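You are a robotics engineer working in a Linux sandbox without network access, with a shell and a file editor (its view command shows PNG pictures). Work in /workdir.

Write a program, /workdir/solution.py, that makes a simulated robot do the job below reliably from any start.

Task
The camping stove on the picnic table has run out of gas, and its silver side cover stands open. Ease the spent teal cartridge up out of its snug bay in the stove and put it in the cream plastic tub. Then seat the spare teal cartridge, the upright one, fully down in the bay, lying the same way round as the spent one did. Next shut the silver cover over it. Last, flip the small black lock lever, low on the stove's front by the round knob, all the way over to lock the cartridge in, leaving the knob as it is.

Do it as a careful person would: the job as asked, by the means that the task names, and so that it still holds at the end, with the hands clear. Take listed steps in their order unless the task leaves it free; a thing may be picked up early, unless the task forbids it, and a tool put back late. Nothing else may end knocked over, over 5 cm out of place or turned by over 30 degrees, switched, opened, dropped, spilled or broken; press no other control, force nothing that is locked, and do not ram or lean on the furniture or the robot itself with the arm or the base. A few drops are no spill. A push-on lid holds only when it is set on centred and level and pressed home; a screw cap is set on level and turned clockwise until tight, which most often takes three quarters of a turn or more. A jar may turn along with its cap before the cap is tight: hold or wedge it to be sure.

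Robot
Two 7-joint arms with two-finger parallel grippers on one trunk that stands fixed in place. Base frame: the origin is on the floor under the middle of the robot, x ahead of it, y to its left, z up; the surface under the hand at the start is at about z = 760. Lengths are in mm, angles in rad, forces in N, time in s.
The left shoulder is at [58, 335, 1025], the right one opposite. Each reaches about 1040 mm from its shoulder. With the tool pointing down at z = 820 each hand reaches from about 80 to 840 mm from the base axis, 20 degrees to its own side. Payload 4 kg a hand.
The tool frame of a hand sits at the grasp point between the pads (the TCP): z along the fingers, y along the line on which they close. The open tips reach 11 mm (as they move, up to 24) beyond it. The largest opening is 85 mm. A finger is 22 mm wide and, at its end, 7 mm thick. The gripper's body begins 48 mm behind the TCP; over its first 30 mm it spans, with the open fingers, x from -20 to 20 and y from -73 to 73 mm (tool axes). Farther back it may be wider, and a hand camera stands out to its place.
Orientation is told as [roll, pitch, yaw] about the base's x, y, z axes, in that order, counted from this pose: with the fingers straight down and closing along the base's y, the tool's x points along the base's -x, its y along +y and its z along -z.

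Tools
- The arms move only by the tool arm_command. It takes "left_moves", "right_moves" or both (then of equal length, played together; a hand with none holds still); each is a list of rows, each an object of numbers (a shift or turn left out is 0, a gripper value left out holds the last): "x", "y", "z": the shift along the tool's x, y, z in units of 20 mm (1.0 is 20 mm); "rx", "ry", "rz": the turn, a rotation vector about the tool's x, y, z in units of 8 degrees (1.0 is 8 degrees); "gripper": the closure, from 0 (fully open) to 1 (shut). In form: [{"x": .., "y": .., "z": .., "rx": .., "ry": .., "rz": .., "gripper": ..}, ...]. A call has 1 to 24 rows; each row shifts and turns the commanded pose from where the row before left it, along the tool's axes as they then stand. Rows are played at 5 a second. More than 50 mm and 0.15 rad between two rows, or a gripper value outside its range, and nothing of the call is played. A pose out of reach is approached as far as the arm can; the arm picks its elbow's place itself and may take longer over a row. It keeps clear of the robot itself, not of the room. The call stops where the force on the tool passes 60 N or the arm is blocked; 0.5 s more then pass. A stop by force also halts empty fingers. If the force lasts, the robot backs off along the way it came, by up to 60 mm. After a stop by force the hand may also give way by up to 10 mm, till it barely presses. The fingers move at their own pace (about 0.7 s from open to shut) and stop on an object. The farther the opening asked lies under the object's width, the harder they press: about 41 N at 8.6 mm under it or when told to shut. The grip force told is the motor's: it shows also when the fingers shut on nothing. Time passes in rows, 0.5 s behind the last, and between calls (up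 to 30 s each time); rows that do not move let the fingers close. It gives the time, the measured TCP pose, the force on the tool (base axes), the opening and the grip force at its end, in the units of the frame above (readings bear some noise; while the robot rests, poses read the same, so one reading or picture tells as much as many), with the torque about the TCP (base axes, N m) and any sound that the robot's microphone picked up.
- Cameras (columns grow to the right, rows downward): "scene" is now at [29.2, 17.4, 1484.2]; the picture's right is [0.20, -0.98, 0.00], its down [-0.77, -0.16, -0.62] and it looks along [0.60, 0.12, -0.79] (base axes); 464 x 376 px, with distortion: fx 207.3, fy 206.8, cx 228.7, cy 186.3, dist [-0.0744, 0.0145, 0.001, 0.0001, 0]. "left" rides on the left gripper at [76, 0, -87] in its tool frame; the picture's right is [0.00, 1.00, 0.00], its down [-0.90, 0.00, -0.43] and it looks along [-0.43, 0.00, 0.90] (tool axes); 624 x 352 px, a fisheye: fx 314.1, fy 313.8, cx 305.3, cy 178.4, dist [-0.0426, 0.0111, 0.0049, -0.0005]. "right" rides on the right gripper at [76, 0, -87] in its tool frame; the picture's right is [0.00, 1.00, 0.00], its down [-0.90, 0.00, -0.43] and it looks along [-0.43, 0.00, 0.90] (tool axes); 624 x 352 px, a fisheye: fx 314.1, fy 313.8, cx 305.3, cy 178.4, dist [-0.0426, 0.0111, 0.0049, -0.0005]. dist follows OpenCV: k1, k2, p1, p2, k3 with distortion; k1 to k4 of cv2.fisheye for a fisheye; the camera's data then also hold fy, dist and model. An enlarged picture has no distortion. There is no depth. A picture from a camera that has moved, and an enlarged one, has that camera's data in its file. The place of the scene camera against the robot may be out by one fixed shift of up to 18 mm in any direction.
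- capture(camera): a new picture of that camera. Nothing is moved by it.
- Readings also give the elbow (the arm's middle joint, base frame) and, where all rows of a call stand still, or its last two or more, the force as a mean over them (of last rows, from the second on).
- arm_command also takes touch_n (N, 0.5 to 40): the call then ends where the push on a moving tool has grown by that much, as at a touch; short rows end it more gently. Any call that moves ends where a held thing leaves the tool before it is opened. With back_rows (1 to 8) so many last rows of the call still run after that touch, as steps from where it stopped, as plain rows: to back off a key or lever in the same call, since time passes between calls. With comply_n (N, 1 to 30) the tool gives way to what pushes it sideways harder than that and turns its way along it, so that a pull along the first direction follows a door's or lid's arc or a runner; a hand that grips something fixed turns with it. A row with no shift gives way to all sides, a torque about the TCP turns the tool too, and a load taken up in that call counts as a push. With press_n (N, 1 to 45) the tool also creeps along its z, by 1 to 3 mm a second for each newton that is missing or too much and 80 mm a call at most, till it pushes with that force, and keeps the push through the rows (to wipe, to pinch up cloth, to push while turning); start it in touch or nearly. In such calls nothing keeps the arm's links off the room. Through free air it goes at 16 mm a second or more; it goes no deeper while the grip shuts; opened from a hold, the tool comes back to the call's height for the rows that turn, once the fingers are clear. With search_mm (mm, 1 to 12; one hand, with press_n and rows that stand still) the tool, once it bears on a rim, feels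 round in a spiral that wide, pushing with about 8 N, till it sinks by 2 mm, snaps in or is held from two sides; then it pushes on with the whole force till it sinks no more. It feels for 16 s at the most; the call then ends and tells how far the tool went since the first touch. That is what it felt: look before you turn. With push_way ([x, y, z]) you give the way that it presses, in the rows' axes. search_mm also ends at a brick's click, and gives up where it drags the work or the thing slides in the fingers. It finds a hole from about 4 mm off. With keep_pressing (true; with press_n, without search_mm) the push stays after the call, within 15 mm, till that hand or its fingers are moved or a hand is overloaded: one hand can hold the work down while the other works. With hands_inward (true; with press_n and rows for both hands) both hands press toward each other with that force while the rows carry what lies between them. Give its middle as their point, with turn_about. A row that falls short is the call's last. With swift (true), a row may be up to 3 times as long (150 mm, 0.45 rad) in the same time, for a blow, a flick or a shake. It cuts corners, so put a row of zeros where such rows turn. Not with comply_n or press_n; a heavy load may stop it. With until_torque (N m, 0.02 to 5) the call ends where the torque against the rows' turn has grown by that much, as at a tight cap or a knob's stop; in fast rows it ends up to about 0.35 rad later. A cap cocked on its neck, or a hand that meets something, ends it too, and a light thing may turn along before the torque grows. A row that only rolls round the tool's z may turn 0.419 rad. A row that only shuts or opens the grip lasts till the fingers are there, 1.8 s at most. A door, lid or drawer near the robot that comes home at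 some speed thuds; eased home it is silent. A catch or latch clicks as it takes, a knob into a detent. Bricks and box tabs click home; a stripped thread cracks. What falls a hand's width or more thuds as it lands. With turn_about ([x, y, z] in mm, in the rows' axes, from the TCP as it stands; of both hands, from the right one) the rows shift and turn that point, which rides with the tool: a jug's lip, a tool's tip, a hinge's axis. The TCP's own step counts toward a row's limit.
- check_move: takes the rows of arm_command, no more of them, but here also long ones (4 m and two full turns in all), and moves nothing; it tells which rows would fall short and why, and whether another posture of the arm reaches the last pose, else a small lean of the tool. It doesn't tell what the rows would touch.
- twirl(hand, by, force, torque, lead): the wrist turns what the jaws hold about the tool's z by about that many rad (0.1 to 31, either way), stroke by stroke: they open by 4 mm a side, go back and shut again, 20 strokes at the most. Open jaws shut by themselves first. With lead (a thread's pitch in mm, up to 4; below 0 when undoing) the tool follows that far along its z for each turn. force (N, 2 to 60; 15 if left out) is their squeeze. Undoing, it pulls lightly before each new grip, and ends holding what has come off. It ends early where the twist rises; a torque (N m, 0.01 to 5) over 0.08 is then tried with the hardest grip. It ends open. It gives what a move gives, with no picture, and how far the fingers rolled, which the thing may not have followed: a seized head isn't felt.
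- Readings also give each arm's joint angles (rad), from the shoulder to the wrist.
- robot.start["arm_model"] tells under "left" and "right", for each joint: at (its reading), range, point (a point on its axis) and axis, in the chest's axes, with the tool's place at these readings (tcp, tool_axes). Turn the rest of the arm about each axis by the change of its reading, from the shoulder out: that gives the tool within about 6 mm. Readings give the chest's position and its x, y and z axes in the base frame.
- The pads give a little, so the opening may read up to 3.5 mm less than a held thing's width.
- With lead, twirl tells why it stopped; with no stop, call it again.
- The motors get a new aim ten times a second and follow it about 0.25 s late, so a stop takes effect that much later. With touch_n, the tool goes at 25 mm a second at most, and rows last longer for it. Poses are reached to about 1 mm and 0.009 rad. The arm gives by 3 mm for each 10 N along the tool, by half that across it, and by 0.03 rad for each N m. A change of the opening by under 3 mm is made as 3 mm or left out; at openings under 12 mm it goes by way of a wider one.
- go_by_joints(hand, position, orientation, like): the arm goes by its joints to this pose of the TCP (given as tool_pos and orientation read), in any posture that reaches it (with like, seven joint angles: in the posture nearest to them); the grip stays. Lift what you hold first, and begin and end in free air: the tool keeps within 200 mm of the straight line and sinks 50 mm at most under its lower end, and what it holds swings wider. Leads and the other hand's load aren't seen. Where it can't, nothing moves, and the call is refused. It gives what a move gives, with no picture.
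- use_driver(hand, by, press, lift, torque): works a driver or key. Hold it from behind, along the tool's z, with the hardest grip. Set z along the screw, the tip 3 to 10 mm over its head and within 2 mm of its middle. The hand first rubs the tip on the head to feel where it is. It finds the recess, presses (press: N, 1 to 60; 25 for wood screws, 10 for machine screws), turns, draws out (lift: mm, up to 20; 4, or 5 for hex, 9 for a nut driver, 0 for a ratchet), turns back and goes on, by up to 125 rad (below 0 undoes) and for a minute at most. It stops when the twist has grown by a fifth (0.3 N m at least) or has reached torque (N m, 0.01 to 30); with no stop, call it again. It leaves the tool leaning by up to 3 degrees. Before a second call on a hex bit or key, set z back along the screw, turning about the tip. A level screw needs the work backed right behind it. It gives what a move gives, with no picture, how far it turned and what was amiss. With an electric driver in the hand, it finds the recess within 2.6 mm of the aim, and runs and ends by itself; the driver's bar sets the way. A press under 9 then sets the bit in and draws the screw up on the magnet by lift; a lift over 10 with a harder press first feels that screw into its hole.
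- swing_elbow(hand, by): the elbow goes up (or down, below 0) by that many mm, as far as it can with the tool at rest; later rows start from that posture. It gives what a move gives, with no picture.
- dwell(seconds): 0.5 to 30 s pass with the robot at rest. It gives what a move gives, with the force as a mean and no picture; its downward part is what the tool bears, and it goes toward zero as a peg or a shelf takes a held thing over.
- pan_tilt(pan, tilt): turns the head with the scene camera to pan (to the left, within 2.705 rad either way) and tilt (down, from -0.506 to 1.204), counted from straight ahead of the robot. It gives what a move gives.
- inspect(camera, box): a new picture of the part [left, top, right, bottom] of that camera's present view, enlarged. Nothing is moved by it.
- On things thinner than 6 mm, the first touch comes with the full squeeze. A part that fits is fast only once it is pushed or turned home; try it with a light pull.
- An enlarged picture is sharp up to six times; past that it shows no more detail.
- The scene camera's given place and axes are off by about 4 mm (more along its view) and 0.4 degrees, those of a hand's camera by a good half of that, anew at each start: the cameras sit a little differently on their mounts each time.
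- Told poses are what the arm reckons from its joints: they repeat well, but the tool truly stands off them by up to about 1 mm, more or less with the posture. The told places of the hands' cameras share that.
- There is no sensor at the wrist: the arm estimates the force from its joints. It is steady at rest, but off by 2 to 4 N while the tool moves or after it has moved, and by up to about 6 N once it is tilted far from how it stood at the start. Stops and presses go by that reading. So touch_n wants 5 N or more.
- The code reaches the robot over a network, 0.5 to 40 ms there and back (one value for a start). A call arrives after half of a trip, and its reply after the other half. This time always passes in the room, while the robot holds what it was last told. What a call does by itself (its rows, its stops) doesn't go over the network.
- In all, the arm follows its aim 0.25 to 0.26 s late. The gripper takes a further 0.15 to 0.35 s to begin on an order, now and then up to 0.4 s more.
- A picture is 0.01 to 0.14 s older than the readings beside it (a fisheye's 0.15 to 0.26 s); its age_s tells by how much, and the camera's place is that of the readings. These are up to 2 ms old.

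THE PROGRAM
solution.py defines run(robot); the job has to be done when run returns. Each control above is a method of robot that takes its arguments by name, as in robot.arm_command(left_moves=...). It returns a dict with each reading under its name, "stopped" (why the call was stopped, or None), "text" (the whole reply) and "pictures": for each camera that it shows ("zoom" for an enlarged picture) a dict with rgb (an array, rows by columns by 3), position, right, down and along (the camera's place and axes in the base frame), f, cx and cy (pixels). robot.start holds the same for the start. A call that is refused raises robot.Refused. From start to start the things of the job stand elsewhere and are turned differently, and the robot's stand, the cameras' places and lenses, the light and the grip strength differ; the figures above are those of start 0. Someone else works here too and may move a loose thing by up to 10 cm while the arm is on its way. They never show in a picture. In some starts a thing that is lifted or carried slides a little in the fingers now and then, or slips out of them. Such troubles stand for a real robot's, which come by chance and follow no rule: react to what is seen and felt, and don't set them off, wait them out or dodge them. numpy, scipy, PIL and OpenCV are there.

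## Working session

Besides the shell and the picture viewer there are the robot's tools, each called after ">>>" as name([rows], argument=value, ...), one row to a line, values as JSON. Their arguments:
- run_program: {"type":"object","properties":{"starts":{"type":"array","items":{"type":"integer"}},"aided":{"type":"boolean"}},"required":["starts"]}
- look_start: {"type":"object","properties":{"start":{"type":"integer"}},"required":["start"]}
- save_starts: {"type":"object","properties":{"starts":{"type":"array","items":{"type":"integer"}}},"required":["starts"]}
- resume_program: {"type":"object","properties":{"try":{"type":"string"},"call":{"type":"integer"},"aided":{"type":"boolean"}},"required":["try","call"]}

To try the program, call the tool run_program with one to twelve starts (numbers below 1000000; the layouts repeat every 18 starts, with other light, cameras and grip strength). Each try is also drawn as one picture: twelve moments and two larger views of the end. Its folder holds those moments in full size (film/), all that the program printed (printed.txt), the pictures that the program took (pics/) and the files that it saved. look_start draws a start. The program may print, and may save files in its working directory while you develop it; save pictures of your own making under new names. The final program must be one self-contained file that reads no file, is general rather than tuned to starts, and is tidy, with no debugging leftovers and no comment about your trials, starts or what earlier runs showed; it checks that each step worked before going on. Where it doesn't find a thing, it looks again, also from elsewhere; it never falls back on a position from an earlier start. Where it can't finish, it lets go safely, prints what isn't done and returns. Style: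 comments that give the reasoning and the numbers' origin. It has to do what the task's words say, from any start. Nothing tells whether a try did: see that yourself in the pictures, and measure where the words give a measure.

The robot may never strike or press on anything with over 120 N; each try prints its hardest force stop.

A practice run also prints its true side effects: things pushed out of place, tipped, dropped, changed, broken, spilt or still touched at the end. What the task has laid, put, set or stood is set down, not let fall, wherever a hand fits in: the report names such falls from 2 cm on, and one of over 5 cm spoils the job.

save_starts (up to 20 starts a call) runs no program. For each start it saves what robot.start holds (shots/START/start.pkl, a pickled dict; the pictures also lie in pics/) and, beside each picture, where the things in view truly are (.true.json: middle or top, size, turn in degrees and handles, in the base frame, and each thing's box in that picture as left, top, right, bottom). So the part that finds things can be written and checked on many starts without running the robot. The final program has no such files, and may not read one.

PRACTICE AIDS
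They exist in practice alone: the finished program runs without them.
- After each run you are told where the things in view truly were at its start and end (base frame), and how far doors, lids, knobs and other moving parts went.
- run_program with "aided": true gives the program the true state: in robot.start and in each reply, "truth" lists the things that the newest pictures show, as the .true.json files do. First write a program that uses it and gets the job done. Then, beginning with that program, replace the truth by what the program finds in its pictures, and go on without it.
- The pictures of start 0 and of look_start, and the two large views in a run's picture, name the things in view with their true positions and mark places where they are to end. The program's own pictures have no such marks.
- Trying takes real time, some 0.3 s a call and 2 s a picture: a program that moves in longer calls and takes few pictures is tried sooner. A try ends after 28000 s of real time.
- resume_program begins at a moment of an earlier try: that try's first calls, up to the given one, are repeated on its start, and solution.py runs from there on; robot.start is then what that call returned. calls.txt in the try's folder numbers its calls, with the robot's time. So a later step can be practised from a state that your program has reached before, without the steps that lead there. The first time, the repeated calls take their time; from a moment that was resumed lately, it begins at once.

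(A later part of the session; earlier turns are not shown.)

```bash
cd /workdir; cat > summ.py <<'E'
import pickle,json,glob,sys
def truth(s):
    T={}
    for f in glob.glob(f'shots/{s}/pics/*.true.json'):
        for t in json.load(open(f))['things']:
            n=t['name']
            if n=='butane cartridge': n+='_up' if t['tilt']<45 else '_lying'
            T[n]=t
    return T
if __name__=='__main__':
  for s in map(int,sys.argv[1:]):
    d=pickle.load(open(f'shots/{s}/start.pkl','rb'))
    T=truth(s)
    print('---',s,d['left_tool_pos'],d['right_tool_pos'],d['chest position'],d['head pan, tilt'], d['left_orientation'], d['right_orientation'])
    for n,t in sorted(T.items()):
        print('   ',n,{k:v for k,v in t.items() if k not in('name','box','moves')})
E
python3 summ.py $(seq 0 17)
```

```text
--- 0 [406.3, 215.6, 1147.1] [454.8, -69.9, 1093.1] [-0.1, -0.1, 1024.8] [0.202, 0.908] [-0.002, -0.002, 0.0] [0.0, -0.002, -0.002]
    butane cartridge_lying {'centre': [554.0, -49.0, 809.0], 'size': [66.0, 66.0, 182.0], 'yaw': -90.0, 'tilt': 90, 'foot_top_z': [771.0, 846.0]}
    butane cartridge_up {'centre': [770.0, 422.0, 851.0], 'size': [66.0, 66.0, 182.0], 'yaw': -70.0, 'tilt': 0, 'foot_top_z': [760.0, 942.0]}
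    butane stove {'centre': [543.0, 76.0, 807.0], 'size': [330.0, 279.0, 95.0], 'yaw': -90.0, 'tilt': 0, 'foot_top_z': [760.0, 855.0]}
    cartridge clamp {'centre': [672.0, -44.0, 816.0], 'axis': [-1.0, 0.0, 0.0], 'now': 0.0, 'shut_open': [0.0, 43.0]}
    cartridge cover {'centre': [558.0, -133.0, 847.0], 'handles': [[545.0, -154.0, 883.0]], 'axis': [1.0, 0.0, 0.0], 'pivot': [545.0, -88.0, 818.0], 'now': 115.0, 'shut_open': [0.0, 115.0]}
    cartridge lock lever {'centre': [389.0, -5.0, 802.0], 'handles': [[384.0, -5.0, 805.0]], 'axis': [0.0, -1.0, 0.0], 'pivot': [403.0, -5.0, 796.0], 'now': 0.0, 'shut_open': [0.0, 50.0]}
    mixing tub {'centre': [573.0, 467.0, 823.0], 'size': [170.0, 166.0, 125.0], 'yaw': 89.0, 'tilt': 0, 'foot_top_z': [760.0, 885.0]}
    stove knob {'centre': [394.0, -51.0, 816.0], 'handles': [[386.0, -51.0, 816.0]], 'axis': [-1.0, 0.0, 0.0], 'pivot': [403.0, -51.0, 816.0], 'now': 0.0, 'shut_open': [0.0, 160.0]}
--- 1 [403.3, 221.2, 1131.6] [356.1, -121.5, 1174.2] [-0.0, -0.1, 1024.9] [0.258, 0.995] [0.0, 0.0, 0.002] [-0.002, 0.0, 0.0]
    butane cartridge_lying {'centre': [504.0, -141.0, 809.0], 'size': [66.0, 66.0, 182.0], 'yaw': -90.0, 'tilt': 90, 'foot_top_z': [771.0, 846.0]}
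    butane cartridge_up {'centre': [692.0, 353.0, 851.0], 'size': [66.0, 66.0, 182.0], 'yaw': -128.0, 'tilt': 0, 'foot_top_z': [760.0, 942.0]}
    butane stove {'centre': [493.0, -16.0, 807.0], 'size': [330.0, 279.0, 95.0], 'yaw': -90.0, 'tilt': 0, 'foot_top_z': [760.0, 855.0]}
    cartridge bay {'top': [507.0, -136.0, 776.0], 'size': [74.0, 198.0], 'yaw': -90.0}
    cartridge clamp {'centre': [622.0, -136.0, 816.0], 'axis': [-1.0, 0.0, 0.0], 'now': 0.0, 'shut_open': [0.0, 43.0]}
    cartridge cover {'centre': [508.0, -225.0, 847.0], 'handles': [[495.0, -246.0, 883.0]], 'axis': [1.0, 0.0, 0.0], 'pivot': [495.0, -180.0, 818.0], 'now': 115.0, 'shut_open': [0.0, 115.0]}
    cartridge lock lever {'centre': [339.0, -97.0, 802.0], 'handles': [[334.0, -97.0, 805.0]], 'axis': [0.0, -1.0, 0.0], 'pivot': [353.0, -97.0, 796.0], 'now': 0.0, 'shut_open': [0.0, 50.0]}
    mixing tub {'centre': [446.0, 455.0, 823.0], 'size': [170.0, 166.0, 125.0], 'yaw': -119.0, 'tilt': 0, 'foot_top_z': [760.0, 885.0]}
    stove knob {'centre': [344.0, -143.0, 816.0], 'handles': [[336.0, -143.0, 816.0]], 'axis': [-1.0, 0.0, 0.0], 'pivot': [353.0, -143.0, 816.0], 'now': 0.0, 'shut_open': [0.0, 160.0]}
--- 2 [435.9, 147.4, 1114.6] [393.7, -237.6, 1148.2] [-0.1, -0.0, 1024.9] [0.269, 1.028] [0.0, 0.0, 0.0] [0.002, 0.0, 0.0]
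    butane cartridge_lying {'centre': [519.0, -191.0, 809.0], 'size': [66.0, 66.0, 182.0], 'yaw': -90.0, 'tilt': 90, 'foot_top_z': [771.0, 846.0]}
    butane cartridge_up {'centre': [748.0, 236.0, 851.0], 'size': [66.0, 66.0, 182.0], 'yaw': 99.0, 'tilt': 0, 'foot_top_z': [760.0, 942.0]}
    butane stove {'centre': [508.0, -66.0, 807.0], 'size': [330.0, 279.0, 95.0], 'yaw': -90.0, 'tilt': 0, 'foot_top_z': [760.0, 855.0]}
    cartridge bay {'top': [522.0, -186.0, 776.0], 'size': [74.0, 198.0], 'yaw': -90.0}
    cartridge clamp {'centre': [637.0, -186.0, 816.0], 'axis': [-1.0, 0.0, 0.0], 'now': 0.0, 'shut_open': [0.0, 43.0]}
    cartridge cover {'centre': [523.0, -275.0, 847.0], 'handles': [[510.0, -296.0, 883.0]], 'axis': [1.0, 0.0, 0.0], 'pivot': [510.0, -230.0, 818.0], 'now': 115.0, 'shut_open': [0.0, 115.0]}
    cartridge lock lever {'centre': [354.0, -147.0, 802.0], 'handles': [[349.0, -147.0, 805.0]], 'axis': [0.0, -1.0, 0.0], 'pivot': [368.0, -147.0, 796.0], 'now': 0.0, 'shut_open': [0.0, 50.0]}
    mixing tub {'centre': [553.0, 364.0, 823.0], 'size': [170.0, 166.0, 125.0], 'yaw': 125.0, 'tilt': 0, 'foot_top_z': [760.0, 885.0]}
    pot lid {'centre': [790.0, 35.0, 927.0], 'size': [182.0, 182.0, 47.0], 'yaw': -135.0, 'tilt': 0, 'foot_top_z': [904.0, 951.0], 'handles': [[790.0, 35.0, 943.0]]}
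    stove knob {'centre': [359.0, -193.0, 816.0], 'handles': [[351.0, -193.0, 816.0]], 'axis': [-1.0, 0.0, 0.0], 'pivot': [368.0, -193.0, 816.0], 'now': 0.0, 'shut_open': [0.0, 160.0]}
--- 3 [417.3, 193.6, 1114.0] [404.0, -219.6, 1093.9] [0.0, -0.0, 1024.6] [0.194, 0.929] [0.0, 0.0, 0.0] [0.0, 0.0, 0.0]
    butane cartridge_lying {'centre': [454.0, -194.0, 809.0], 'size': [66.0, 66.0, 182.0], 'yaw': -90.0, 'tilt': 90, 'foot_top_z': [771.0, 846.0]}
    butane cartridge_up {'centre': [670.0, 304.0, 851.0], 'size': [66.0, 66.0, 182.0], 'yaw': -38.0, 'tilt': 0, 'foot_top_z': [760.0, 942.0]}
    butane stove {'centre': [443.0, -69.0, 807.0], 'size': [330.0, 279.0, 95.0], 'yaw': -90.0, 'tilt': 0, 'foot_top_z': [760.0, 855.0]}
    cartridge bay {'top': [457.0, -189.0, 776.0], 'size': [74.0, 198.0], 'yaw': -90.0}
    cartridge clamp {'centre': [572.0, -189.0, 816.0], 'axis': [-1.0, 0.0, 0.0], 'now': 0.0, 'shut_open': [0.0, 43.0]}
    cartridge cover {'centre': [458.0, -278.0, 847.0], 'handles': [[445.0, -299.0, 883.0]], 'axis': [1.0, 0.0, 0.0], 'pivot': [445.0, -233.0, 818.0], 'now': 115.0, 'shut_open': [0.0, 115.0]}
    cartridge lock lever {'centre': [289.0, -150.0, 802.0], 'handles': [[284.0, -150.0, 805.0]], 'axis': [0.0, -1.0, 0.0], 'pivot': [303.0, -150.0, 796.0], 'now': 0.0, 'shut_open': [0.0, 50.0]}
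    mixing tub {'centre': [500.0, 493.0, 823.0], 'size': [170.0, 166.0, 125.0], 'yaw': -138.0, 'tilt': 0, 'foot_top_z': [760.0, 885.0]}
    pot lid {'centre': [725.0, 32.0, 927.0], 'size': [182.0, 182.0, 47.0], 'yaw': -135.0, 'tilt': 0, 'foot_top_z': [904.0, 951.0], 'handles': [[725.0, 32.0, 943.0]]}
    stove knob {'centre': [294.0, -196.0, 816.0], 'handles': [[286.0, -196.0, 816.0]], 'axis': [-1.0, 0.0, 0.0], 'pivot': [303.0, -196.0, 816.0], 'now': 0.0, 'shut_open': [0.0, 160.0]}
--- 4 [422.4, 181.6, 1068.0] [415.7, -197.1, 1125.2] [0.1, -0.1, 1024.8] [0.225, 0.958] [0.0, 0.0, 0.0] [0.0, -0.001, 0.0]
    butane cartridge_lying {'centre': [554.0, -127.0, 809.0], 'size': [66.0, 66.0, 182.0], 'yaw': -90.0, 'tilt': 90, 'foot_top_z': [771.0, 846.0]}
    butane cartridge_up {'centre': [749.0, 302.0, 851.0], 'size': [66.0, 66.0, 182.0], 'yaw': 18.0, 'tilt': 0, 'foot_top_z': [760.0, 942.0]}
    butane stove {'centre': [543.0, -2.0, 807.0], 'size': [330.0, 279.0, 95.0], 'yaw': -90.0, 'tilt': 0, 'foot_top_z': [760.0, 855.0]}
    cartridge bay {'top': [557.0, -122.0, 776.0], 'size': [74.0, 198.0], 'yaw': -90.0}
    cartridge clamp {'centre': [672.0, -122.0, 816.0], 'axis': [-1.0, 0.0, 0.0], 'now': 0.0, 'shut_open': [0.0, 43.0]}
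    cartridge cover {'centre': [558.0, -211.0, 847.0], 'handles': [[545.0, -232.0, 883.0]], 'axis': [1.0, 0.0, 0.0], 'pivot': [545.0, -166.0, 818.0], 'now': 115.0, 'shut_open': [0.0, 115.0]}
    cartridge lock lever {'centre': [389.0, -83.0, 802.0], 'handles': [[384.0, -83.0, 805.0]], 'axis': [0.0, -1.0, 0.0], 'pivot': [403.0, -83.0, 796.0], 'now': 0.0, 'shut_open': [0.0, 50.0]}
    mixing tub {'centre': [543.0, 408.0, 823.0], 'size': [170.0, 166.0, 125.0], 'yaw': -110.0, 'tilt': 0, 'foot_top_z': [760.0, 885.0]}
    pot lid {'centre': [825.0, 99.0, 927.0], 'size': [182.0, 182.0, 47.0], 'yaw': -135.0, 'tilt': 0, 'foot_top_z': [904.0, 951.0], 'handles': [[825.0, 99.0, 943.0]]}
    stove knob {'centre': [394.0, -129.0, 816.0], 'handles': [[386.0, -129.0, 816.0]], 'axis': [-1.0, 0.0, 0.0], 'pivot': [403.0, -129.0, 816.0], 'now': 0.0, 'shut_open': [0.0, 160.0]}
--- 5 [425.9, 173.5, 1129.0] [429.2, -164.4, 1141.8] [-0.0, -0.1, 1025.0] [0.159, 0.876] [-0.001, -0.002, 0.0] [0.0, 0.0, -0.002]
    butane cartridge_lying {'centre': [504.0, -122.0, 809.0], 'size': [66.0, 66.0, 182.0], 'yaw': -90.0, 'tilt': 90, 'foot_top_z': [771.0, 846.0]}
    butane cartridge_up {'centre': [712.0, 370.0, 851.0], 'size': [66.0, 66.0, 182.0], 'yaw': -10.0, 'tilt': 0, 'foot_top_z': [760.0, 942.0]}
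    butane stove {'centre': [493.0, 3.0, 807.0], 'size': [330.0, 279.0, 95.0], 'yaw': -90.0, 'tilt': 0, 'foot_top_z': [760.0, 855.0]}
    cartridge bay {'top': [507.0, -117.0, 776.0], 'size': [74.0, 198.0], 'yaw': -90.0}
    cartridge clamp {'centre': [622.0, -117.0, 816.0], 'axis': [-1.0, 0.0, 0.0], 'now': 0.0, 'shut_open': [0.0, 43.0]}
    cartridge cover {'centre': [508.0, -206.0, 847.0], 'handles': [[495.0, -227.0, 883.0]], 'axis': [1.0, 0.0, 0.0], 'pivot': [495.0, -161.0, 818.0], 'now': 115.0, 'shut_open': [0.0, 115.0]}
    cartridge lock lever {'centre': [339.0, -78.0, 802.0], 'handles': [[334.0, -78.0, 805.0]], 'axis': [0.0, -1.0, 0.0], 'pivot': [353.0, -78.0, 796.0], 'now': 0.0, 'shut_open': [0.0, 50.0]}
    mixing tub {'centre': [492.0, 395.0, 823.0], 'size': [170.0, 166.0, 125.0], 'yaw': -6.0, 'tilt': 0, 'foot_top_z': [760.0, 885.0]}
    pot lid {'centre': [775.0, 104.0, 927.0], 'size': [182.0, 182.0, 47.0], 'yaw': -135.0, 'tilt': 0, 'foot_top_z': [904.0, 951.0], 'handles': [[775.0, 104.0, 943.0]]}
    stove knob {'centre': [344.0, -124.0, 816.0], 'handles': [[336.0, -124.0, 816.0]], 'axis': [-1.0, 0.0, 0.0], 'pivot': [353.0, -124.0, 816.0], 'now': 0.0, 'shut_open': [0.0, 160.0]}
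--- 6 [407.6, 213.1, 1169.1] [436.6, -144.1, 1087.5] [0.2, 0.1, 1024.8] [0.182, 0.937] [-0.003, 0.0, -0.002] [0.0, 0.0, 0.0]
    butane cartridge_lying {'centre': [504.0, -127.0, 809.0], 'size': [66.0, 66.0, 182.0], 'yaw': -90.0, 'tilt': 90, 'foot_top_z': [771.0, 846.0]}
    butane cartridge_up {'centre': [702.0, 325.0, 851.0], 'size': [66.0, 66.0, 182.0], 'yaw': 94.0, 'tilt': 0, 'foot_top_z': [760.0, 942.0]}
    butane stove {'centre': [493.0, -2.0, 807.0], 'size': [330.0, 279.0, 95.0], 'yaw': -90.0, 'tilt': 0, 'foot_top_z': [760.0, 855.0]}
    cartridge bay {'top': [507.0, -122.0, 776.0], 'size': [74.0, 198.0], 'yaw': -90.0}
    cartridge clamp {'centre': [622.0, -122.0, 816.0], 'axis': [-1.0, 0.0, 0.0], 'now': 0.0, 'shut_open': [0.0, 43.0]}
    cartridge cover {'centre': [508.0, -211.0, 847.0], 'handles': [[495.0, -232.0, 883.0]], 'axis': [1.0, 0.0, 0.0], 'pivot': [495.0, -166.0, 818.0], 'now': 115.0, 'shut_open': [0.0, 115.0]}
    cartridge lock lever {'centre': [339.0, -83.0, 802.0], 'handles': [[334.0, -83.0, 805.0]], 'axis': [0.0, -1.0, 0.0], 'pivot': [353.0, -83.0, 796.0], 'now': 0.0, 'shut_open': [0.0, 50.0]}
    mixing tub {'centre': [433.0, 353.0, 823.0], 'size': [170.0, 166.0, 125.0], 'yaw': 52.0, 'tilt': 0, 'foot_top_z': [760.0, 885.0]}
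    stove knob {'centre': [344.0, -129.0, 816.0], 'handles': [[336.0, -129.0, 816.0]], 'axis': [-1.0, 0.0, 0.0], 'pivot': [353.0, -129.0, 816.0], 'now': 0.0, 'shut_open': [0.0, 160.0]}
--- 7 [441.0, 317.0, 1133.7] [447.4, -106.0, 1067.6] [-0.1, -0.0, 1024.9] [0.398, 0.883] [0.002, -0.002, -0.002] [0.0, 0.0, 0.0]
    butane cartridge_lying {'centre': [504.0, -53.0, 809.0], 'size': [66.0, 66.0, 182.0], 'yaw': -90.0, 'tilt': 90, 'foot_top_z': [771.0, 846.0]}
    butane cartridge_up {'centre': [720.0, 418.0, 851.0], 'size': [66.0, 66.0, 182.0], 'yaw': -70.0, 'tilt': 0, 'foot_top_z': [760.0, 942.0]}
    butane stove {'centre': [493.0, 72.0, 807.0], 'size': [330.0, 279.0, 95.0], 'yaw': -90.0, 'tilt': 0, 'foot_top_z': [760.0, 855.0]}
    cartridge bay {'top': [507.0, -48.0, 776.0], 'size': [74.0, 198.0], 'yaw': -90.0}
    cartridge clamp {'centre': [622.0, -48.0, 816.0], 'axis': [-1.0, 0.0, 0.0], 'now': 0.0, 'shut_open': [0.0, 43.0]}
    cartridge cover {'centre': [508.0, -137.0, 847.0], 'handles': [[495.0, -158.0, 883.0]], 'axis': [1.0, 0.0, 0.0], 'pivot': [495.0, -92.0, 818.0], 'now': 115.0, 'shut_open': [0.0, 115.0]}
    cartridge lock lever {'centre': [339.0, -9.0, 802.0], 'handles': [[334.0, -9.0, 805.0]], 'axis': [0.0, -1.0, 0.0], 'pivot': [353.0, -9.0, 796.0], 'now': 0.0, 'shut_open': [0.0, 50.0]}
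    mixing tub {'centre': [458.0, 379.0, 823.0], 'size': [170.0, 166.0, 125.0], 'yaw': 123.0, 'tilt': 0, 'foot_top_z': [760.0, 885.0]}
    pot lid {'centre': [775.0, 173.0, 927.0], 'size': [182.0, 182.0, 47.0], 'yaw': -135.0, 'tilt': 0, 'foot_top_z': [904.0, 951.0], 'handles': [[775.0, 173.0, 943.0]]}
    stove knob {'centre': [344.0, -55.0, 816.0], 'handles': [[336.0, -55.0, 816.0]], 'axis': [-1.0, 0.0, 0.0], 'pivot': [353.0, -55.0, 816.0], 'now': 0.0, 'shut_open': [0.0, 160.0]}
--- 8 [376.4, 391.3, 1147.9] [375.0, -31.0, 1118.5] [0.0, 0.1, 1024.8] [0.616, 0.876] [0.0, 0.0, -0.002] [0.0, -0.003, 0.003]
    butane cartridge_lying {'centre': [454.0, 42.0, 809.0], 'size': [66.0, 66.0, 182.0], 'yaw': -90.0, 'tilt': 90, 'foot_top_z': [771.0, 846.0]}
    butane cartridge_up {'centre': [670.0, 513.0, 851.0], 'size': [66.0, 66.0, 182.0], 'yaw': -70.0, 'tilt': 0, 'foot_top_z': [760.0, 942.0]}
    butane stove {'centre': [443.0, 167.0, 807.0], 'size': [330.0, 279.0, 95.0], 'yaw': -90.0, 'tilt': 0, 'foot_top_z': [760.0, 855.0]}
    cartridge bay {'top': [457.0, 47.0, 776.0], 'size': [74.0, 198.0], 'yaw': -90.0}
    cartridge clamp {'centre': [572.0, 47.0, 816.0], 'axis': [-1.0, 0.0, 0.0], 'now': 0.0, 'shut_open': [0.0, 43.0]}
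    cartridge cover {'centre': [458.0, -42.0, 847.0], 'handles': [[445.0, -63.0, 883.0]], 'axis': [1.0, 0.0, 0.0], 'pivot': [445.0, 3.0, 818.0], 'now': 115.0, 'shut_open': [0.0, 115.0]}
    cartridge lock lever {'centre': [289.0, 86.0, 802.0], 'handles': [[284.0, 86.0, 805.0]], 'axis': [0.0, -1.0, 0.0], 'pivot': [303.0, 86.0, 796.0], 'now': 0.0, 'shut_open': [0.0, 50.0]}
    mixing tub {'centre': [400.0, 588.0, 823.0], 'size': [170.0, 166.0, 125.0], 'yaw': -22.0, 'tilt': 0, 'foot_top_z': [760.0, 885.0]}
    pot lid {'centre': [725.0, 268.0, 927.0], 'size': [182.0, 182.0, 47.0], 'yaw': -135.0, 'tilt': 0, 'foot_top_z': [904.0, 951.0], 'handles': [[725.0, 268.0, 943.0]]}
    stove knob {'centre': [294.0, 40.0, 816.0], 'handles': [[287.0, 40.0, 816.0]], 'axis': [-1.0, 0.0, 0.0], 'pivot': [303.0, 40.0, 816.0], 'now': 0.0, 'shut_open': [0.0, 160.0]}
--- 9 [359.0, 113.6, 1147.8] [431.0, -160.9, 1131.5] [0.1, -0.0, 1024.6] [0.225, 1.007] [0.0, 0.0, 0.0] [0.002, -0.002, 0.0]
    butane cartridge_lying {'centre': [572.0, -191.0, 809.0], 'size': [66.0, 66.0, 182.0], 'yaw': -90.0, 'tilt': 90, 'foot_top_z': [771.0, 846.0]}
    butane cartridge_up {'centre': [767.0, 310.0, 851.0], 'size': [66.0, 66.0, 182.0], 'yaw': 65.0, 'tilt': 0, 'foot_top_z': [760.0, 942.0]}
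    butane stove {'centre': [561.0, -66.0, 807.0], 'size': [330.0, 279.0, 95.0], 'yaw': -90.0, 'tilt': 0, 'foot_top_z': [760.0, 855.0]}
    cartridge bay {'top': [575.0, -186.0, 776.0], 'size': [74.0, 198.0], 'yaw': -90.0}
    cartridge clamp {'centre': [690.0, -186.0, 816.0], 'axis': [-1.0, 0.0, 0.0], 'now': 0.0, 'shut_open': [0.0, 43.0]}
    cartridge cover {'centre': [576.0, -275.0, 847.0], 'handles': [[563.0, -296.0, 883.0]], 'axis': [1.0, 0.0, 0.0], 'pivot': [563.0, -230.0, 818.0], 'now': 115.0, 'shut_open': [0.0, 115.0]}
    cartridge lock lever {'centre': [407.0, -147.0, 802.0], 'handles': [[402.0, -147.0, 805.0]], 'axis': [0.0, -1.0, 0.0], 'pivot': [421.0, -147.0, 796.0], 'now': 0.0, 'shut_open': [0.0, 50.0]}
    mixing tub {'centre': [625.0, 498.0, 823.0], 'size': [170.0, 166.0, 125.0], 'yaw': 52.0, 'tilt': 0, 'foot_top_z': [760.0, 885.0]}
    stove knob {'centre': [412.0, -193.0, 816.0], 'handles': [[404.0, -193.0, 816.0]], 'axis': [-1.0, 0.0, 0.0], 'pivot': [421.0, -193.0, 816.0], 'now': 0.0, 'shut_open': [0.0, 160.0]}
--- 10 [433.1, 328.4, 1130.4] [375.6, -32.2, 1086.1] [-0.1, 0.0, 1024.7] [0.377, 0.923] [0.0, 0.0, 0.001] [0.0, -0.002, -0.002]
    butane cartridge_lying {'centre': [454.0, -20.0, 809.0], 'size': [66.0, 66.0, 182.0], 'yaw': -90.0, 'tilt': 90, 'foot_top_z': [771.0, 846.0]}
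    butane cartridge_up {'centre': [670.0, 451.0, 851.0], 'size': [66.0, 66.0, 182.0], 'yaw': -70.0, 'tilt': 0, 'foot_top_z': [760.0, 942.0]}
    butane stove {'centre': [443.0, 105.0, 807.0], 'size': [330.0, 279.0, 95.0], 'yaw': -90.0, 'tilt': 0, 'foot_top_z': [760.0, 855.0]}
    camp pot {'centre': [725.0, 206.0, 835.0], 'size': [241.0, 172.0, 150.0], 'yaw': -45.0, 'tilt': 0, 'foot_top_z': [760.0, 910.0]}
    cartridge bay {'top': [457.0, -15.0, 776.0], 'size': [74.0, 198.0], 'yaw': -90.0}
    cartridge clamp {'centre': [572.0, -15.0, 816.0], 'axis': [-1.0, 0.0, 0.0], 'now': 0.0, 'shut_open': [0.0, 43.0]}
    cartridge cover {'centre': [458.0, -104.0, 847.0], 'handles': [[445.0, -125.0, 883.0]], 'axis': [1.0, 0.0, 0.0], 'pivot': [445.0, -59.0, 818.0], 'now': 115.0, 'shut_open': [0.0, 115.0]}
    cartridge lock lever {'centre': [289.0, 24.0, 802.0], 'handles': [[284.0, 24.0, 805.0]], 'axis': [0.0, -1.0, 0.0], 'pivot': [303.0, 24.0, 796.0], 'now': 0.0, 'shut_open': [0.0, 50.0]}
    mixing tub {'centre': [428.0, 510.0, 823.0], 'size': [170.0, 166.0, 125.0], 'yaw': -34.0, 'tilt': 0, 'foot_top_z': [760.0, 885.0]}
    pot lid {'centre': [725.0, 206.0, 927.0], 'size': [182.0, 182.0, 47.0], 'yaw': -135.0, 'tilt': 0, 'foot_top_z': [904.0, 951.0], 'handles': [[725.0, 206.0, 943.0]]}
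    stove knob {'centre': [294.0, -22.0, 816.0], 'handles': [[286.0, -22.0, 816.0]], 'axis': [-1.0, 0.0, 0.0], 'pivot': [303.0, -22.0, 816.0], 'now': 0.0, 'shut_open': [0.0, 160.0]}
--- 11 [454.0, 298.5, 1073.0] [363.6, -97.0, 1137.1] [-0.0, -0.1, 1024.6] [0.384, 0.96] [0.0, 0.0, 0.0] [0.0, 0.0, -0.001]
    butane cartridge_lying {'centre': [554.0, -48.0, 809.0], 'size': [66.0, 66.0, 182.0], 'yaw': -90.0, 'tilt': 90, 'foot_top_z': [771.0, 846.0]}
    butane cartridge_up {'centre': [770.0, 423.0, 851.0], 'size': [66.0, 66.0, 182.0], 'yaw': -70.0, 'tilt': 0, 'foot_top_z': [760.0, 942.0]}
    butane stove {'centre': [543.0, 77.0, 807.0], 'size': [330.0, 279.0, 95.0], 'yaw': -90.0, 'tilt': 0, 'foot_top_z': [760.0, 855.0]}
    cartridge bay {'top': [557.0, -43.0, 776.0], 'size': [74.0, 198.0], 'yaw': -90.0}
    cartridge clamp {'centre': [672.0, -43.0, 816.0], 'axis': [-1.0, 0.0, 0.0], 'now': 0.0, 'shut_open': [0.0, 43.0]}
    cartridge cover {'centre': [558.0, -132.0, 847.0], 'handles': [[545.0, -153.0, 883.0]], 'axis': [1.0, 0.0, 0.0], 'pivot': [545.0, -87.0, 818.0], 'now': 115.0, 'shut_open': [0.0, 115.0]}
    cartridge lock lever {'centre': [389.0, -4.0, 802.0], 'handles': [[384.0, -4.0, 805.0]], 'axis': [0.0, -1.0, 0.0], 'pivot': [403.0, -4.0, 796.0], 'now': 0.0, 'shut_open': [0.0, 50.0]}
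    mixing tub {'centre': [585.0, 481.0, 823.0], 'size': [170.0, 166.0, 125.0], 'yaw': -138.0, 'tilt': 0, 'foot_top_z': [760.0, 885.0]}
    pot lid {'centre': [825.0, 178.0, 927.0], 'size': [182.0, 182.0, 47.0], 'yaw': -135.0, 'tilt': 0, 'foot_top_z': [904.0, 951.0], 'handles': [[825.0, 178.0, 943.0]]}
    stove knob {'centre': [394.0, -50.0, 816.0], 'handles': [[386.0, -50.0, 816.0]], 'axis': [-1.0, 0.0, 0.0], 'pivot': [403.0, -50.0, 816.0], 'now': 0.0, 'shut_open': [0.0, 160.0]}
--- 12 [447.6, 423.5, 1070.0] [452.0, -84.5, 1046.8] [-0.1, 0.1, 1024.8] [0.464, 0.82] [0.0, 0.0, 0.0] [0.0, 0.0, 0.0]
    butane cartridge_lying {'centre': [504.0, -5.0, 809.0], 'size': [66.0, 66.0, 182.0], 'yaw': -90.0, 'tilt': 90, 'foot_top_z': [771.0, 846.0]}
    butane cartridge_up {'centre': [720.0, 466.0, 851.0], 'size': [66.0, 66.0, 182.0], 'yaw': -70.0, 'tilt': 0, 'foot_top_z': [760.0, 942.0]}
    butane stove {'centre': [493.0, 120.0, 807.0], 'size': [330.0, 279.0, 95.0], 'yaw': -90.0, 'tilt': 0, 'foot_top_z': [760.0, 855.0]}
    cartridge bay {'top': [507.0, 0.0, 776.0], 'size': [74.0, 198.0], 'yaw': -90.0}
    cartridge clamp {'centre': [622.0, 0.0, 816.0], 'axis': [-1.0, 0.0, 0.0], 'now': 0.0, 'shut_open': [0.0, 43.0]}
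    cartridge cover {'centre': [508.0, -89.0, 847.0], 'handles': [[495.0, -110.0, 883.0]], 'axis': [1.0, 0.0, 0.0], 'pivot': [495.0, -44.0, 818.0], 'now': 115.0, 'shut_open': [0.0, 115.0]}
    cartridge lock lever {'centre': [339.0, 39.0, 802.0], 'handles': [[334.0, 39.0, 805.0]], 'axis': [0.0, -1.0, 0.0], 'pivot': [353.0, 39.0, 796.0], 'now': 0.0, 'shut_open': [0.0, 50.0]}
    mixing tub {'centre': [499.0, 527.0, 823.0], 'size': [170.0, 166.0, 125.0], 'yaw': -165.0, 'tilt': 0, 'foot_top_z': [760.0, 885.0]}
    pot lid {'centre': [775.0, 221.0, 927.0], 'size': [182.0, 182.0, 47.0], 'yaw': -135.0, 'tilt': 0, 'foot_top_z': [904.0, 951.0], 'handles': [[775.0, 221.0, 943.0]]}
    stove knob {'centre': [344.0, -7.0, 816.0], 'handles': [[336.0, -7.0, 816.0]], 'axis': [-1.0, 0.0, 0.0], 'pivot': [353.0, -7.0, 816.0], 'now': 0.0, 'shut_open': [0.0, 160.0]}
--- 13 [428.9, 165.7, 1141.5] [406.1, -215.6, 1100.6] [-0.0, 0.1, 1024.8] [0.169, 0.918] [0.0, 0.0, 0.0] [0.0, 0.0, -0.002]
    butane cartridge_lying {'centre': [541.0, -141.0, 809.0], 'size': [66.0, 66.0, 182.0], 'yaw': -90.0, 'tilt': 90, 'foot_top_z': [771.0, 846.0]}
    butane cartridge_up {'centre': [741.0, 370.0, 851.0], 'size': [66.0, 66.0, 182.0], 'yaw': -26.0, 'tilt': 0, 'foot_top_z': [760.0, 942.0]}
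    butane stove {'centre': [530.0, -16.0, 807.0], 'size': [330.0, 279.0, 95.0], 'yaw': -90.0, 'tilt': 0, 'foot_top_z': [760.0, 855.0]}
    cartridge bay {'top': [544.0, -136.0, 776.0], 'size': [74.0, 198.0], 'yaw': -90.0}
    cartridge clamp {'centre': [659.0, -136.0, 816.0], 'axis': [-1.0, 0.0, 0.0], 'now': 0.0, 'shut_open': [0.0, 43.0]}
    cartridge cover {'centre': [545.0, -225.0, 847.0], 'handles': [[532.0, -246.0, 883.0]], 'axis': [1.0, 0.0, 0.0], 'pivot': [532.0, -180.0, 818.0], 'now': 115.0, 'shut_open': [0.0, 115.0]}
    cartridge lock lever {'centre': [376.0, -97.0, 802.0], 'handles': [[371.0, -97.0, 805.0]], 'axis': [0.0, -1.0, 0.0], 'pivot': [390.0, -97.0, 796.0], 'now': 0.0, 'shut_open': [0.0, 50.0]}
    mixing tub {'centre': [542.0, 252.0, 823.0], 'size': [170.0, 166.0, 125.0], 'yaw': -179.0, 'tilt': 0, 'foot_top_z': [760.0, 885.0]}
    stove knob {'centre': [381.0, -143.0, 816.0], 'handles': [[373.0, -143.0, 816.0]], 'axis': [-1.0, 0.0, 0.0], 'pivot': [390.0, -143.0, 816.0], 'now': 0.0, 'shut_open': [0.0, 160.0]}
--- 14 [351.1, 296.9, 1162.4] [375.0, -28.1, 1092.9] [-0.0, 0.1, 1024.8] [0.478, 0.862] [0.002, 0.002, 0.0] [0.0, 0.0, 0.0]
    butane cartridge_lying {'centre': [504.0, 34.0, 809.0], 'size': [66.0, 66.0, 182.0], 'yaw': -90.0, 'tilt': 90, 'foot_top_z': [771.0, 846.0]}
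    butane cartridge_up {'centre': [720.0, 505.0, 851.0], 'size': [66.0, 66.0, 182.0], 'yaw': -70.0, 'tilt': 0, 'foot_top_z': [760.0, 942.0]}
    butane stove {'centre': [493.0, 159.0, 807.0], 'size': [330.0, 279.0, 95.0], 'yaw': -90.0, 'tilt': 0, 'foot_top_z': [760.0, 855.0]}
    cartridge clamp {'centre': [622.0, 39.0, 816.0], 'axis': [-1.0, 0.0, 0.0], 'now': 0.0, 'shut_open': [0.0, 43.0]}
    cartridge cover {'centre': [508.0, -50.0, 847.0], 'handles': [[495.0, -71.0, 883.0]], 'axis': [1.0, 0.0, 0.0], 'pivot': [495.0, -5.0, 818.0], 'now': 115.0, 'shut_open': [0.0, 115.0]}
    cartridge lock lever {'centre': [339.0, 78.0, 802.0], 'handles': [[334.0, 78.0, 805.0]], 'axis': [0.0, -1.0, 0.0], 'pivot': [353.0, 78.0, 796.0], 'now': 0.0, 'shut_open': [0.0, 50.0]}
    mixing tub {'centre': [495.0, 592.0, 823.0], 'size': [170.0, 166.0, 125.0], 'yaw': 168.0, 'tilt': 0, 'foot_top_z': [760.0, 885.0]}
    stove knob {'centre': [344.0, 32.0, 816.0], 'handles': [[337.0, 32.0, 816.0]], 'axis': [-1.0, 0.0, 0.0], 'pivot': [353.0, 32.0, 816.0], 'now': 0.0, 'shut_open': [0.0, 160.0]}
--- 15 [413.6, 200.7, 1126.1] [369.5, -73.3, 1160.5] [0.1, 0.1, 1024.6] [0.223, 1.007] [0.0, -0.002, -0.002] [0.001, -0.002, -0.002]
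    butane cartridge_lying {'centre': [504.0, -75.0, 809.0], 'size': [66.0, 66.0, 182.0], 'yaw': -90.0, 'tilt': 90, 'foot_top_z': [771.0, 846.0]}
    butane cartridge_up {'centre': [720.0, 396.0, 851.0], 'size': [66.0, 66.0, 182.0], 'yaw': -70.0, 'tilt': 0, 'foot_top_z': [760.0, 942.0]}
    butane stove {'centre': [493.0, 50.0, 807.0], 'size': [330.0, 279.0, 95.0], 'yaw': -90.0, 'tilt': 0, 'foot_top_z': [760.0, 855.0]}
    cartridge bay {'top': [507.0, -70.0, 776.0], 'size': [74.0, 198.0], 'yaw': -90.0}
    cartridge clamp {'centre': [622.0, -70.0, 816.0], 'axis': [-1.0, 0.0, 0.0], 'now': 0.0, 'shut_open': [0.0, 43.0]}
    cartridge cover {'centre': [508.0, -159.0, 847.0], 'handles': [[495.0, -180.0, 883.0]], 'axis': [1.0, 0.0, 0.0], 'pivot': [495.0, -114.0, 818.0], 'now': 115.0, 'shut_open': [0.0, 115.0]}
    cartridge lock lever {'centre': [339.0, -31.0, 802.0], 'handles': [[334.0, -31.0, 805.0]], 'axis': [0.0, -1.0, 0.0], 'pivot': [353.0, -31.0, 796.0], 'now': 0.0, 'shut_open': [0.0, 50.0]}
    mixing tub {'centre': [484.0, 381.0, 823.0], 'size': [170.0, 166.0, 125.0], 'yaw': 32.0, 'tilt': 0, 'foot_top_z': [760.0, 885.0]}
    pot lid {'centre': [775.0, 151.0, 927.0], 'size': [182.0, 182.0, 47.0], 'yaw': -135.0, 'tilt': 0, 'foot_top_z': [904.0, 951.0], 'handles': [[775.0, 151.0, 943.0]]}
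    stove knob {'centre': [344.0, -77.0, 816.0], 'handles': [[336.0, -77.0, 816.0]], 'axis': [-1.0, 0.0, 0.0], 'pivot': [353.0, -77.0, 816.0], 'now': 0.0, 'shut_open': [0.0, 160.0]}
--- 16 [470.3, 340.7, 1077.1] [374.4, -36.4, 1135.0] [0.0, 0.1, 1024.7] [0.157, 1.004] [-0.002, 0.0, -0.002] [0.002, 0.0, -0.002]
    butane cartridge_lying {'centre': [554.0, -13.0, 809.0], 'size': [66.0, 66.0, 182.0], 'yaw': -90.0, 'tilt': 90, 'foot_top_z': [771.0, 846.0]}
    butane cartridge_up {'centre': [744.0, 434.0, 851.0], 'size': [66.0, 66.0, 182.0], 'yaw': 173.0, 'tilt': 0, 'foot_top_z': [760.0, 942.0]}
    butane stove {'centre': [543.0, 112.0, 807.0], 'size': [330.0, 279.0, 95.0], 'yaw': -90.0, 'tilt': 0, 'foot_top_z': [760.0, 855.0]}
    cartridge bay {'top': [557.0, -8.0, 776.0], 'size': [74.0, 198.0], 'yaw': -90.0}
    cartridge clamp {'centre': [672.0, -8.0, 816.0], 'axis': [-1.0, 0.0, 0.0], 'now': 0.0, 'shut_open': [0.0, 43.0]}
    cartridge cover {'centre': [558.0, -97.0, 847.0], 'handles': [[545.0, -118.0, 883.0]], 'axis': [1.0, 0.0, 0.0], 'pivot': [545.0, -52.0, 818.0], 'now': 115.0, 'shut_open': [0.0, 115.0]}
    cartridge lock lever {'centre': [389.0, 31.0, 802.0], 'handles': [[384.0, 31.0, 805.0]], 'axis': [0.0, -1.0, 0.0], 'pivot': [403.0, 31.0, 796.0], 'now': 0.0, 'shut_open': [0.0, 50.0]}
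    mixing tub {'centre': [549.0, 407.0, 823.0], 'size': [170.0, 166.0, 125.0], 'yaw': 38.0, 'tilt': 0, 'foot_top_z': [760.0, 885.0]}
    pot lid {'centre': [825.0, 213.0, 927.0], 'size': [182.0, 182.0, 47.0], 'yaw': -135.0, 'tilt': 0, 'foot_top_z': [904.0, 951.0], 'handles': [[825.0, 213.0, 943.0]]}
    stove knob {'centre': [394.0, -15.0, 816.0], 'handles': [[386.0, -15.0, 816.0]], 'axis': [-1.0, 0.0, 0.0], 'pivot': [403.0, -15.0, 816.0], 'now': 0.0, 'shut_open': [0.0, 160.0]}
--- 17 [458.3, 292.0, 1096.8] [440.3, -131.9, 1106.3] [-0.0, 0.0, 1024.9] [0.281, 0.956] [-0.004, 0.0, 0.002] [0.0, -0.002, 0.0]
    butane cartridge_lying {'centre': [504.0, -74.0, 809.0], 'size': [66.0, 66.0, 182.0], 'yaw': -90.0, 'tilt': 90, 'foot_top_z': [771.0, 846.0]}
    butane cartridge_up {'centre': [736.0, 369.0, 851.0], 'size': [66.0, 66.0, 182.0], 'yaw': 95.0, 'tilt': 0, 'foot_top_z': [760.0, 942.0]}
    butane stove {'centre': [493.0, 51.0, 807.0], 'size': [330.0, 279.0, 95.0], 'yaw': -90.0, 'tilt': 0, 'foot_top_z': [760.0, 855.0]}
    camp pot {'centre': [775.0, 152.0, 835.0], 'size': [241.0, 172.0, 150.0], 'yaw': -45.0, 'tilt': 0, 'foot_top_z': [760.0, 910.0]}
    cartridge bay {'top': [507.0, -69.0, 776.0], 'size': [74.0, 198.0], 'yaw': -90.0}
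    cartridge clamp {'centre': [622.0, -69.0, 816.0], 'axis': [-1.0, 0.0, 0.0], 'now': 0.0, 'shut_open': [0.0, 43.0]}
    cartridge cover {'centre': [508.0, -158.0, 847.0], 'handles': [[495.0, -179.0, 883.0]], 'axis': [1.0, 0.0, 0.0], 'pivot': [495.0, -113.0, 818.0], 'now': 115.0, 'shut_open': [0.0, 115.0]}
    cartridge lock lever {'centre': [339.0, -30.0, 802.0], 'handles': [[334.0, -30.0, 805.0]], 'axis': [0.0, -1.0, 0.0], 'pivot': [353.0, -30.0, 796.0], 'now': 0.0, 'shut_open': [0.0, 50.0]}
    mixing tub {'centre': [548.0, 490.0, 823.0], 'size': [170.0, 166.0, 125.0], 'yaw': -95.0, 'tilt': 0, 'foot_top_z': [760.0, 885.0]}
    pot lid {'centre': [775.0, 152.0, 927.0], 'size': [182.0, 182.0, 47.0], 'yaw': -135.0, 'tilt': 0, 'foot_top_z': [904.0, 951.0], 'handles': [[775.0, 152.0, 943.0]]}
    stove knob {'centre': [344.0, -76.0, 816.0], 'handles': [[336.0, -76.0, 816.0]], 'axis': [-1.0, 0.0, 0.0], 'pivot': [353.0, -76.0, 816.0], 'now': 0.0, 'shut_open': [0.0, 160.0]}
```

```bash
cd /workdir; mkdir -p v; python3 -c "
from PIL import Image
for k in range(2):
    W=Image.new('RGB',(464*3,376*3))
    for i in range(9):
        W.paste(Image.open(f'shots/{k*9+i}/pics/000_scene.png'),(464*(i%3),376*(i//3)))
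    W.save(f'v/scenes{k}.png')
"
```

```text
(no output)
```

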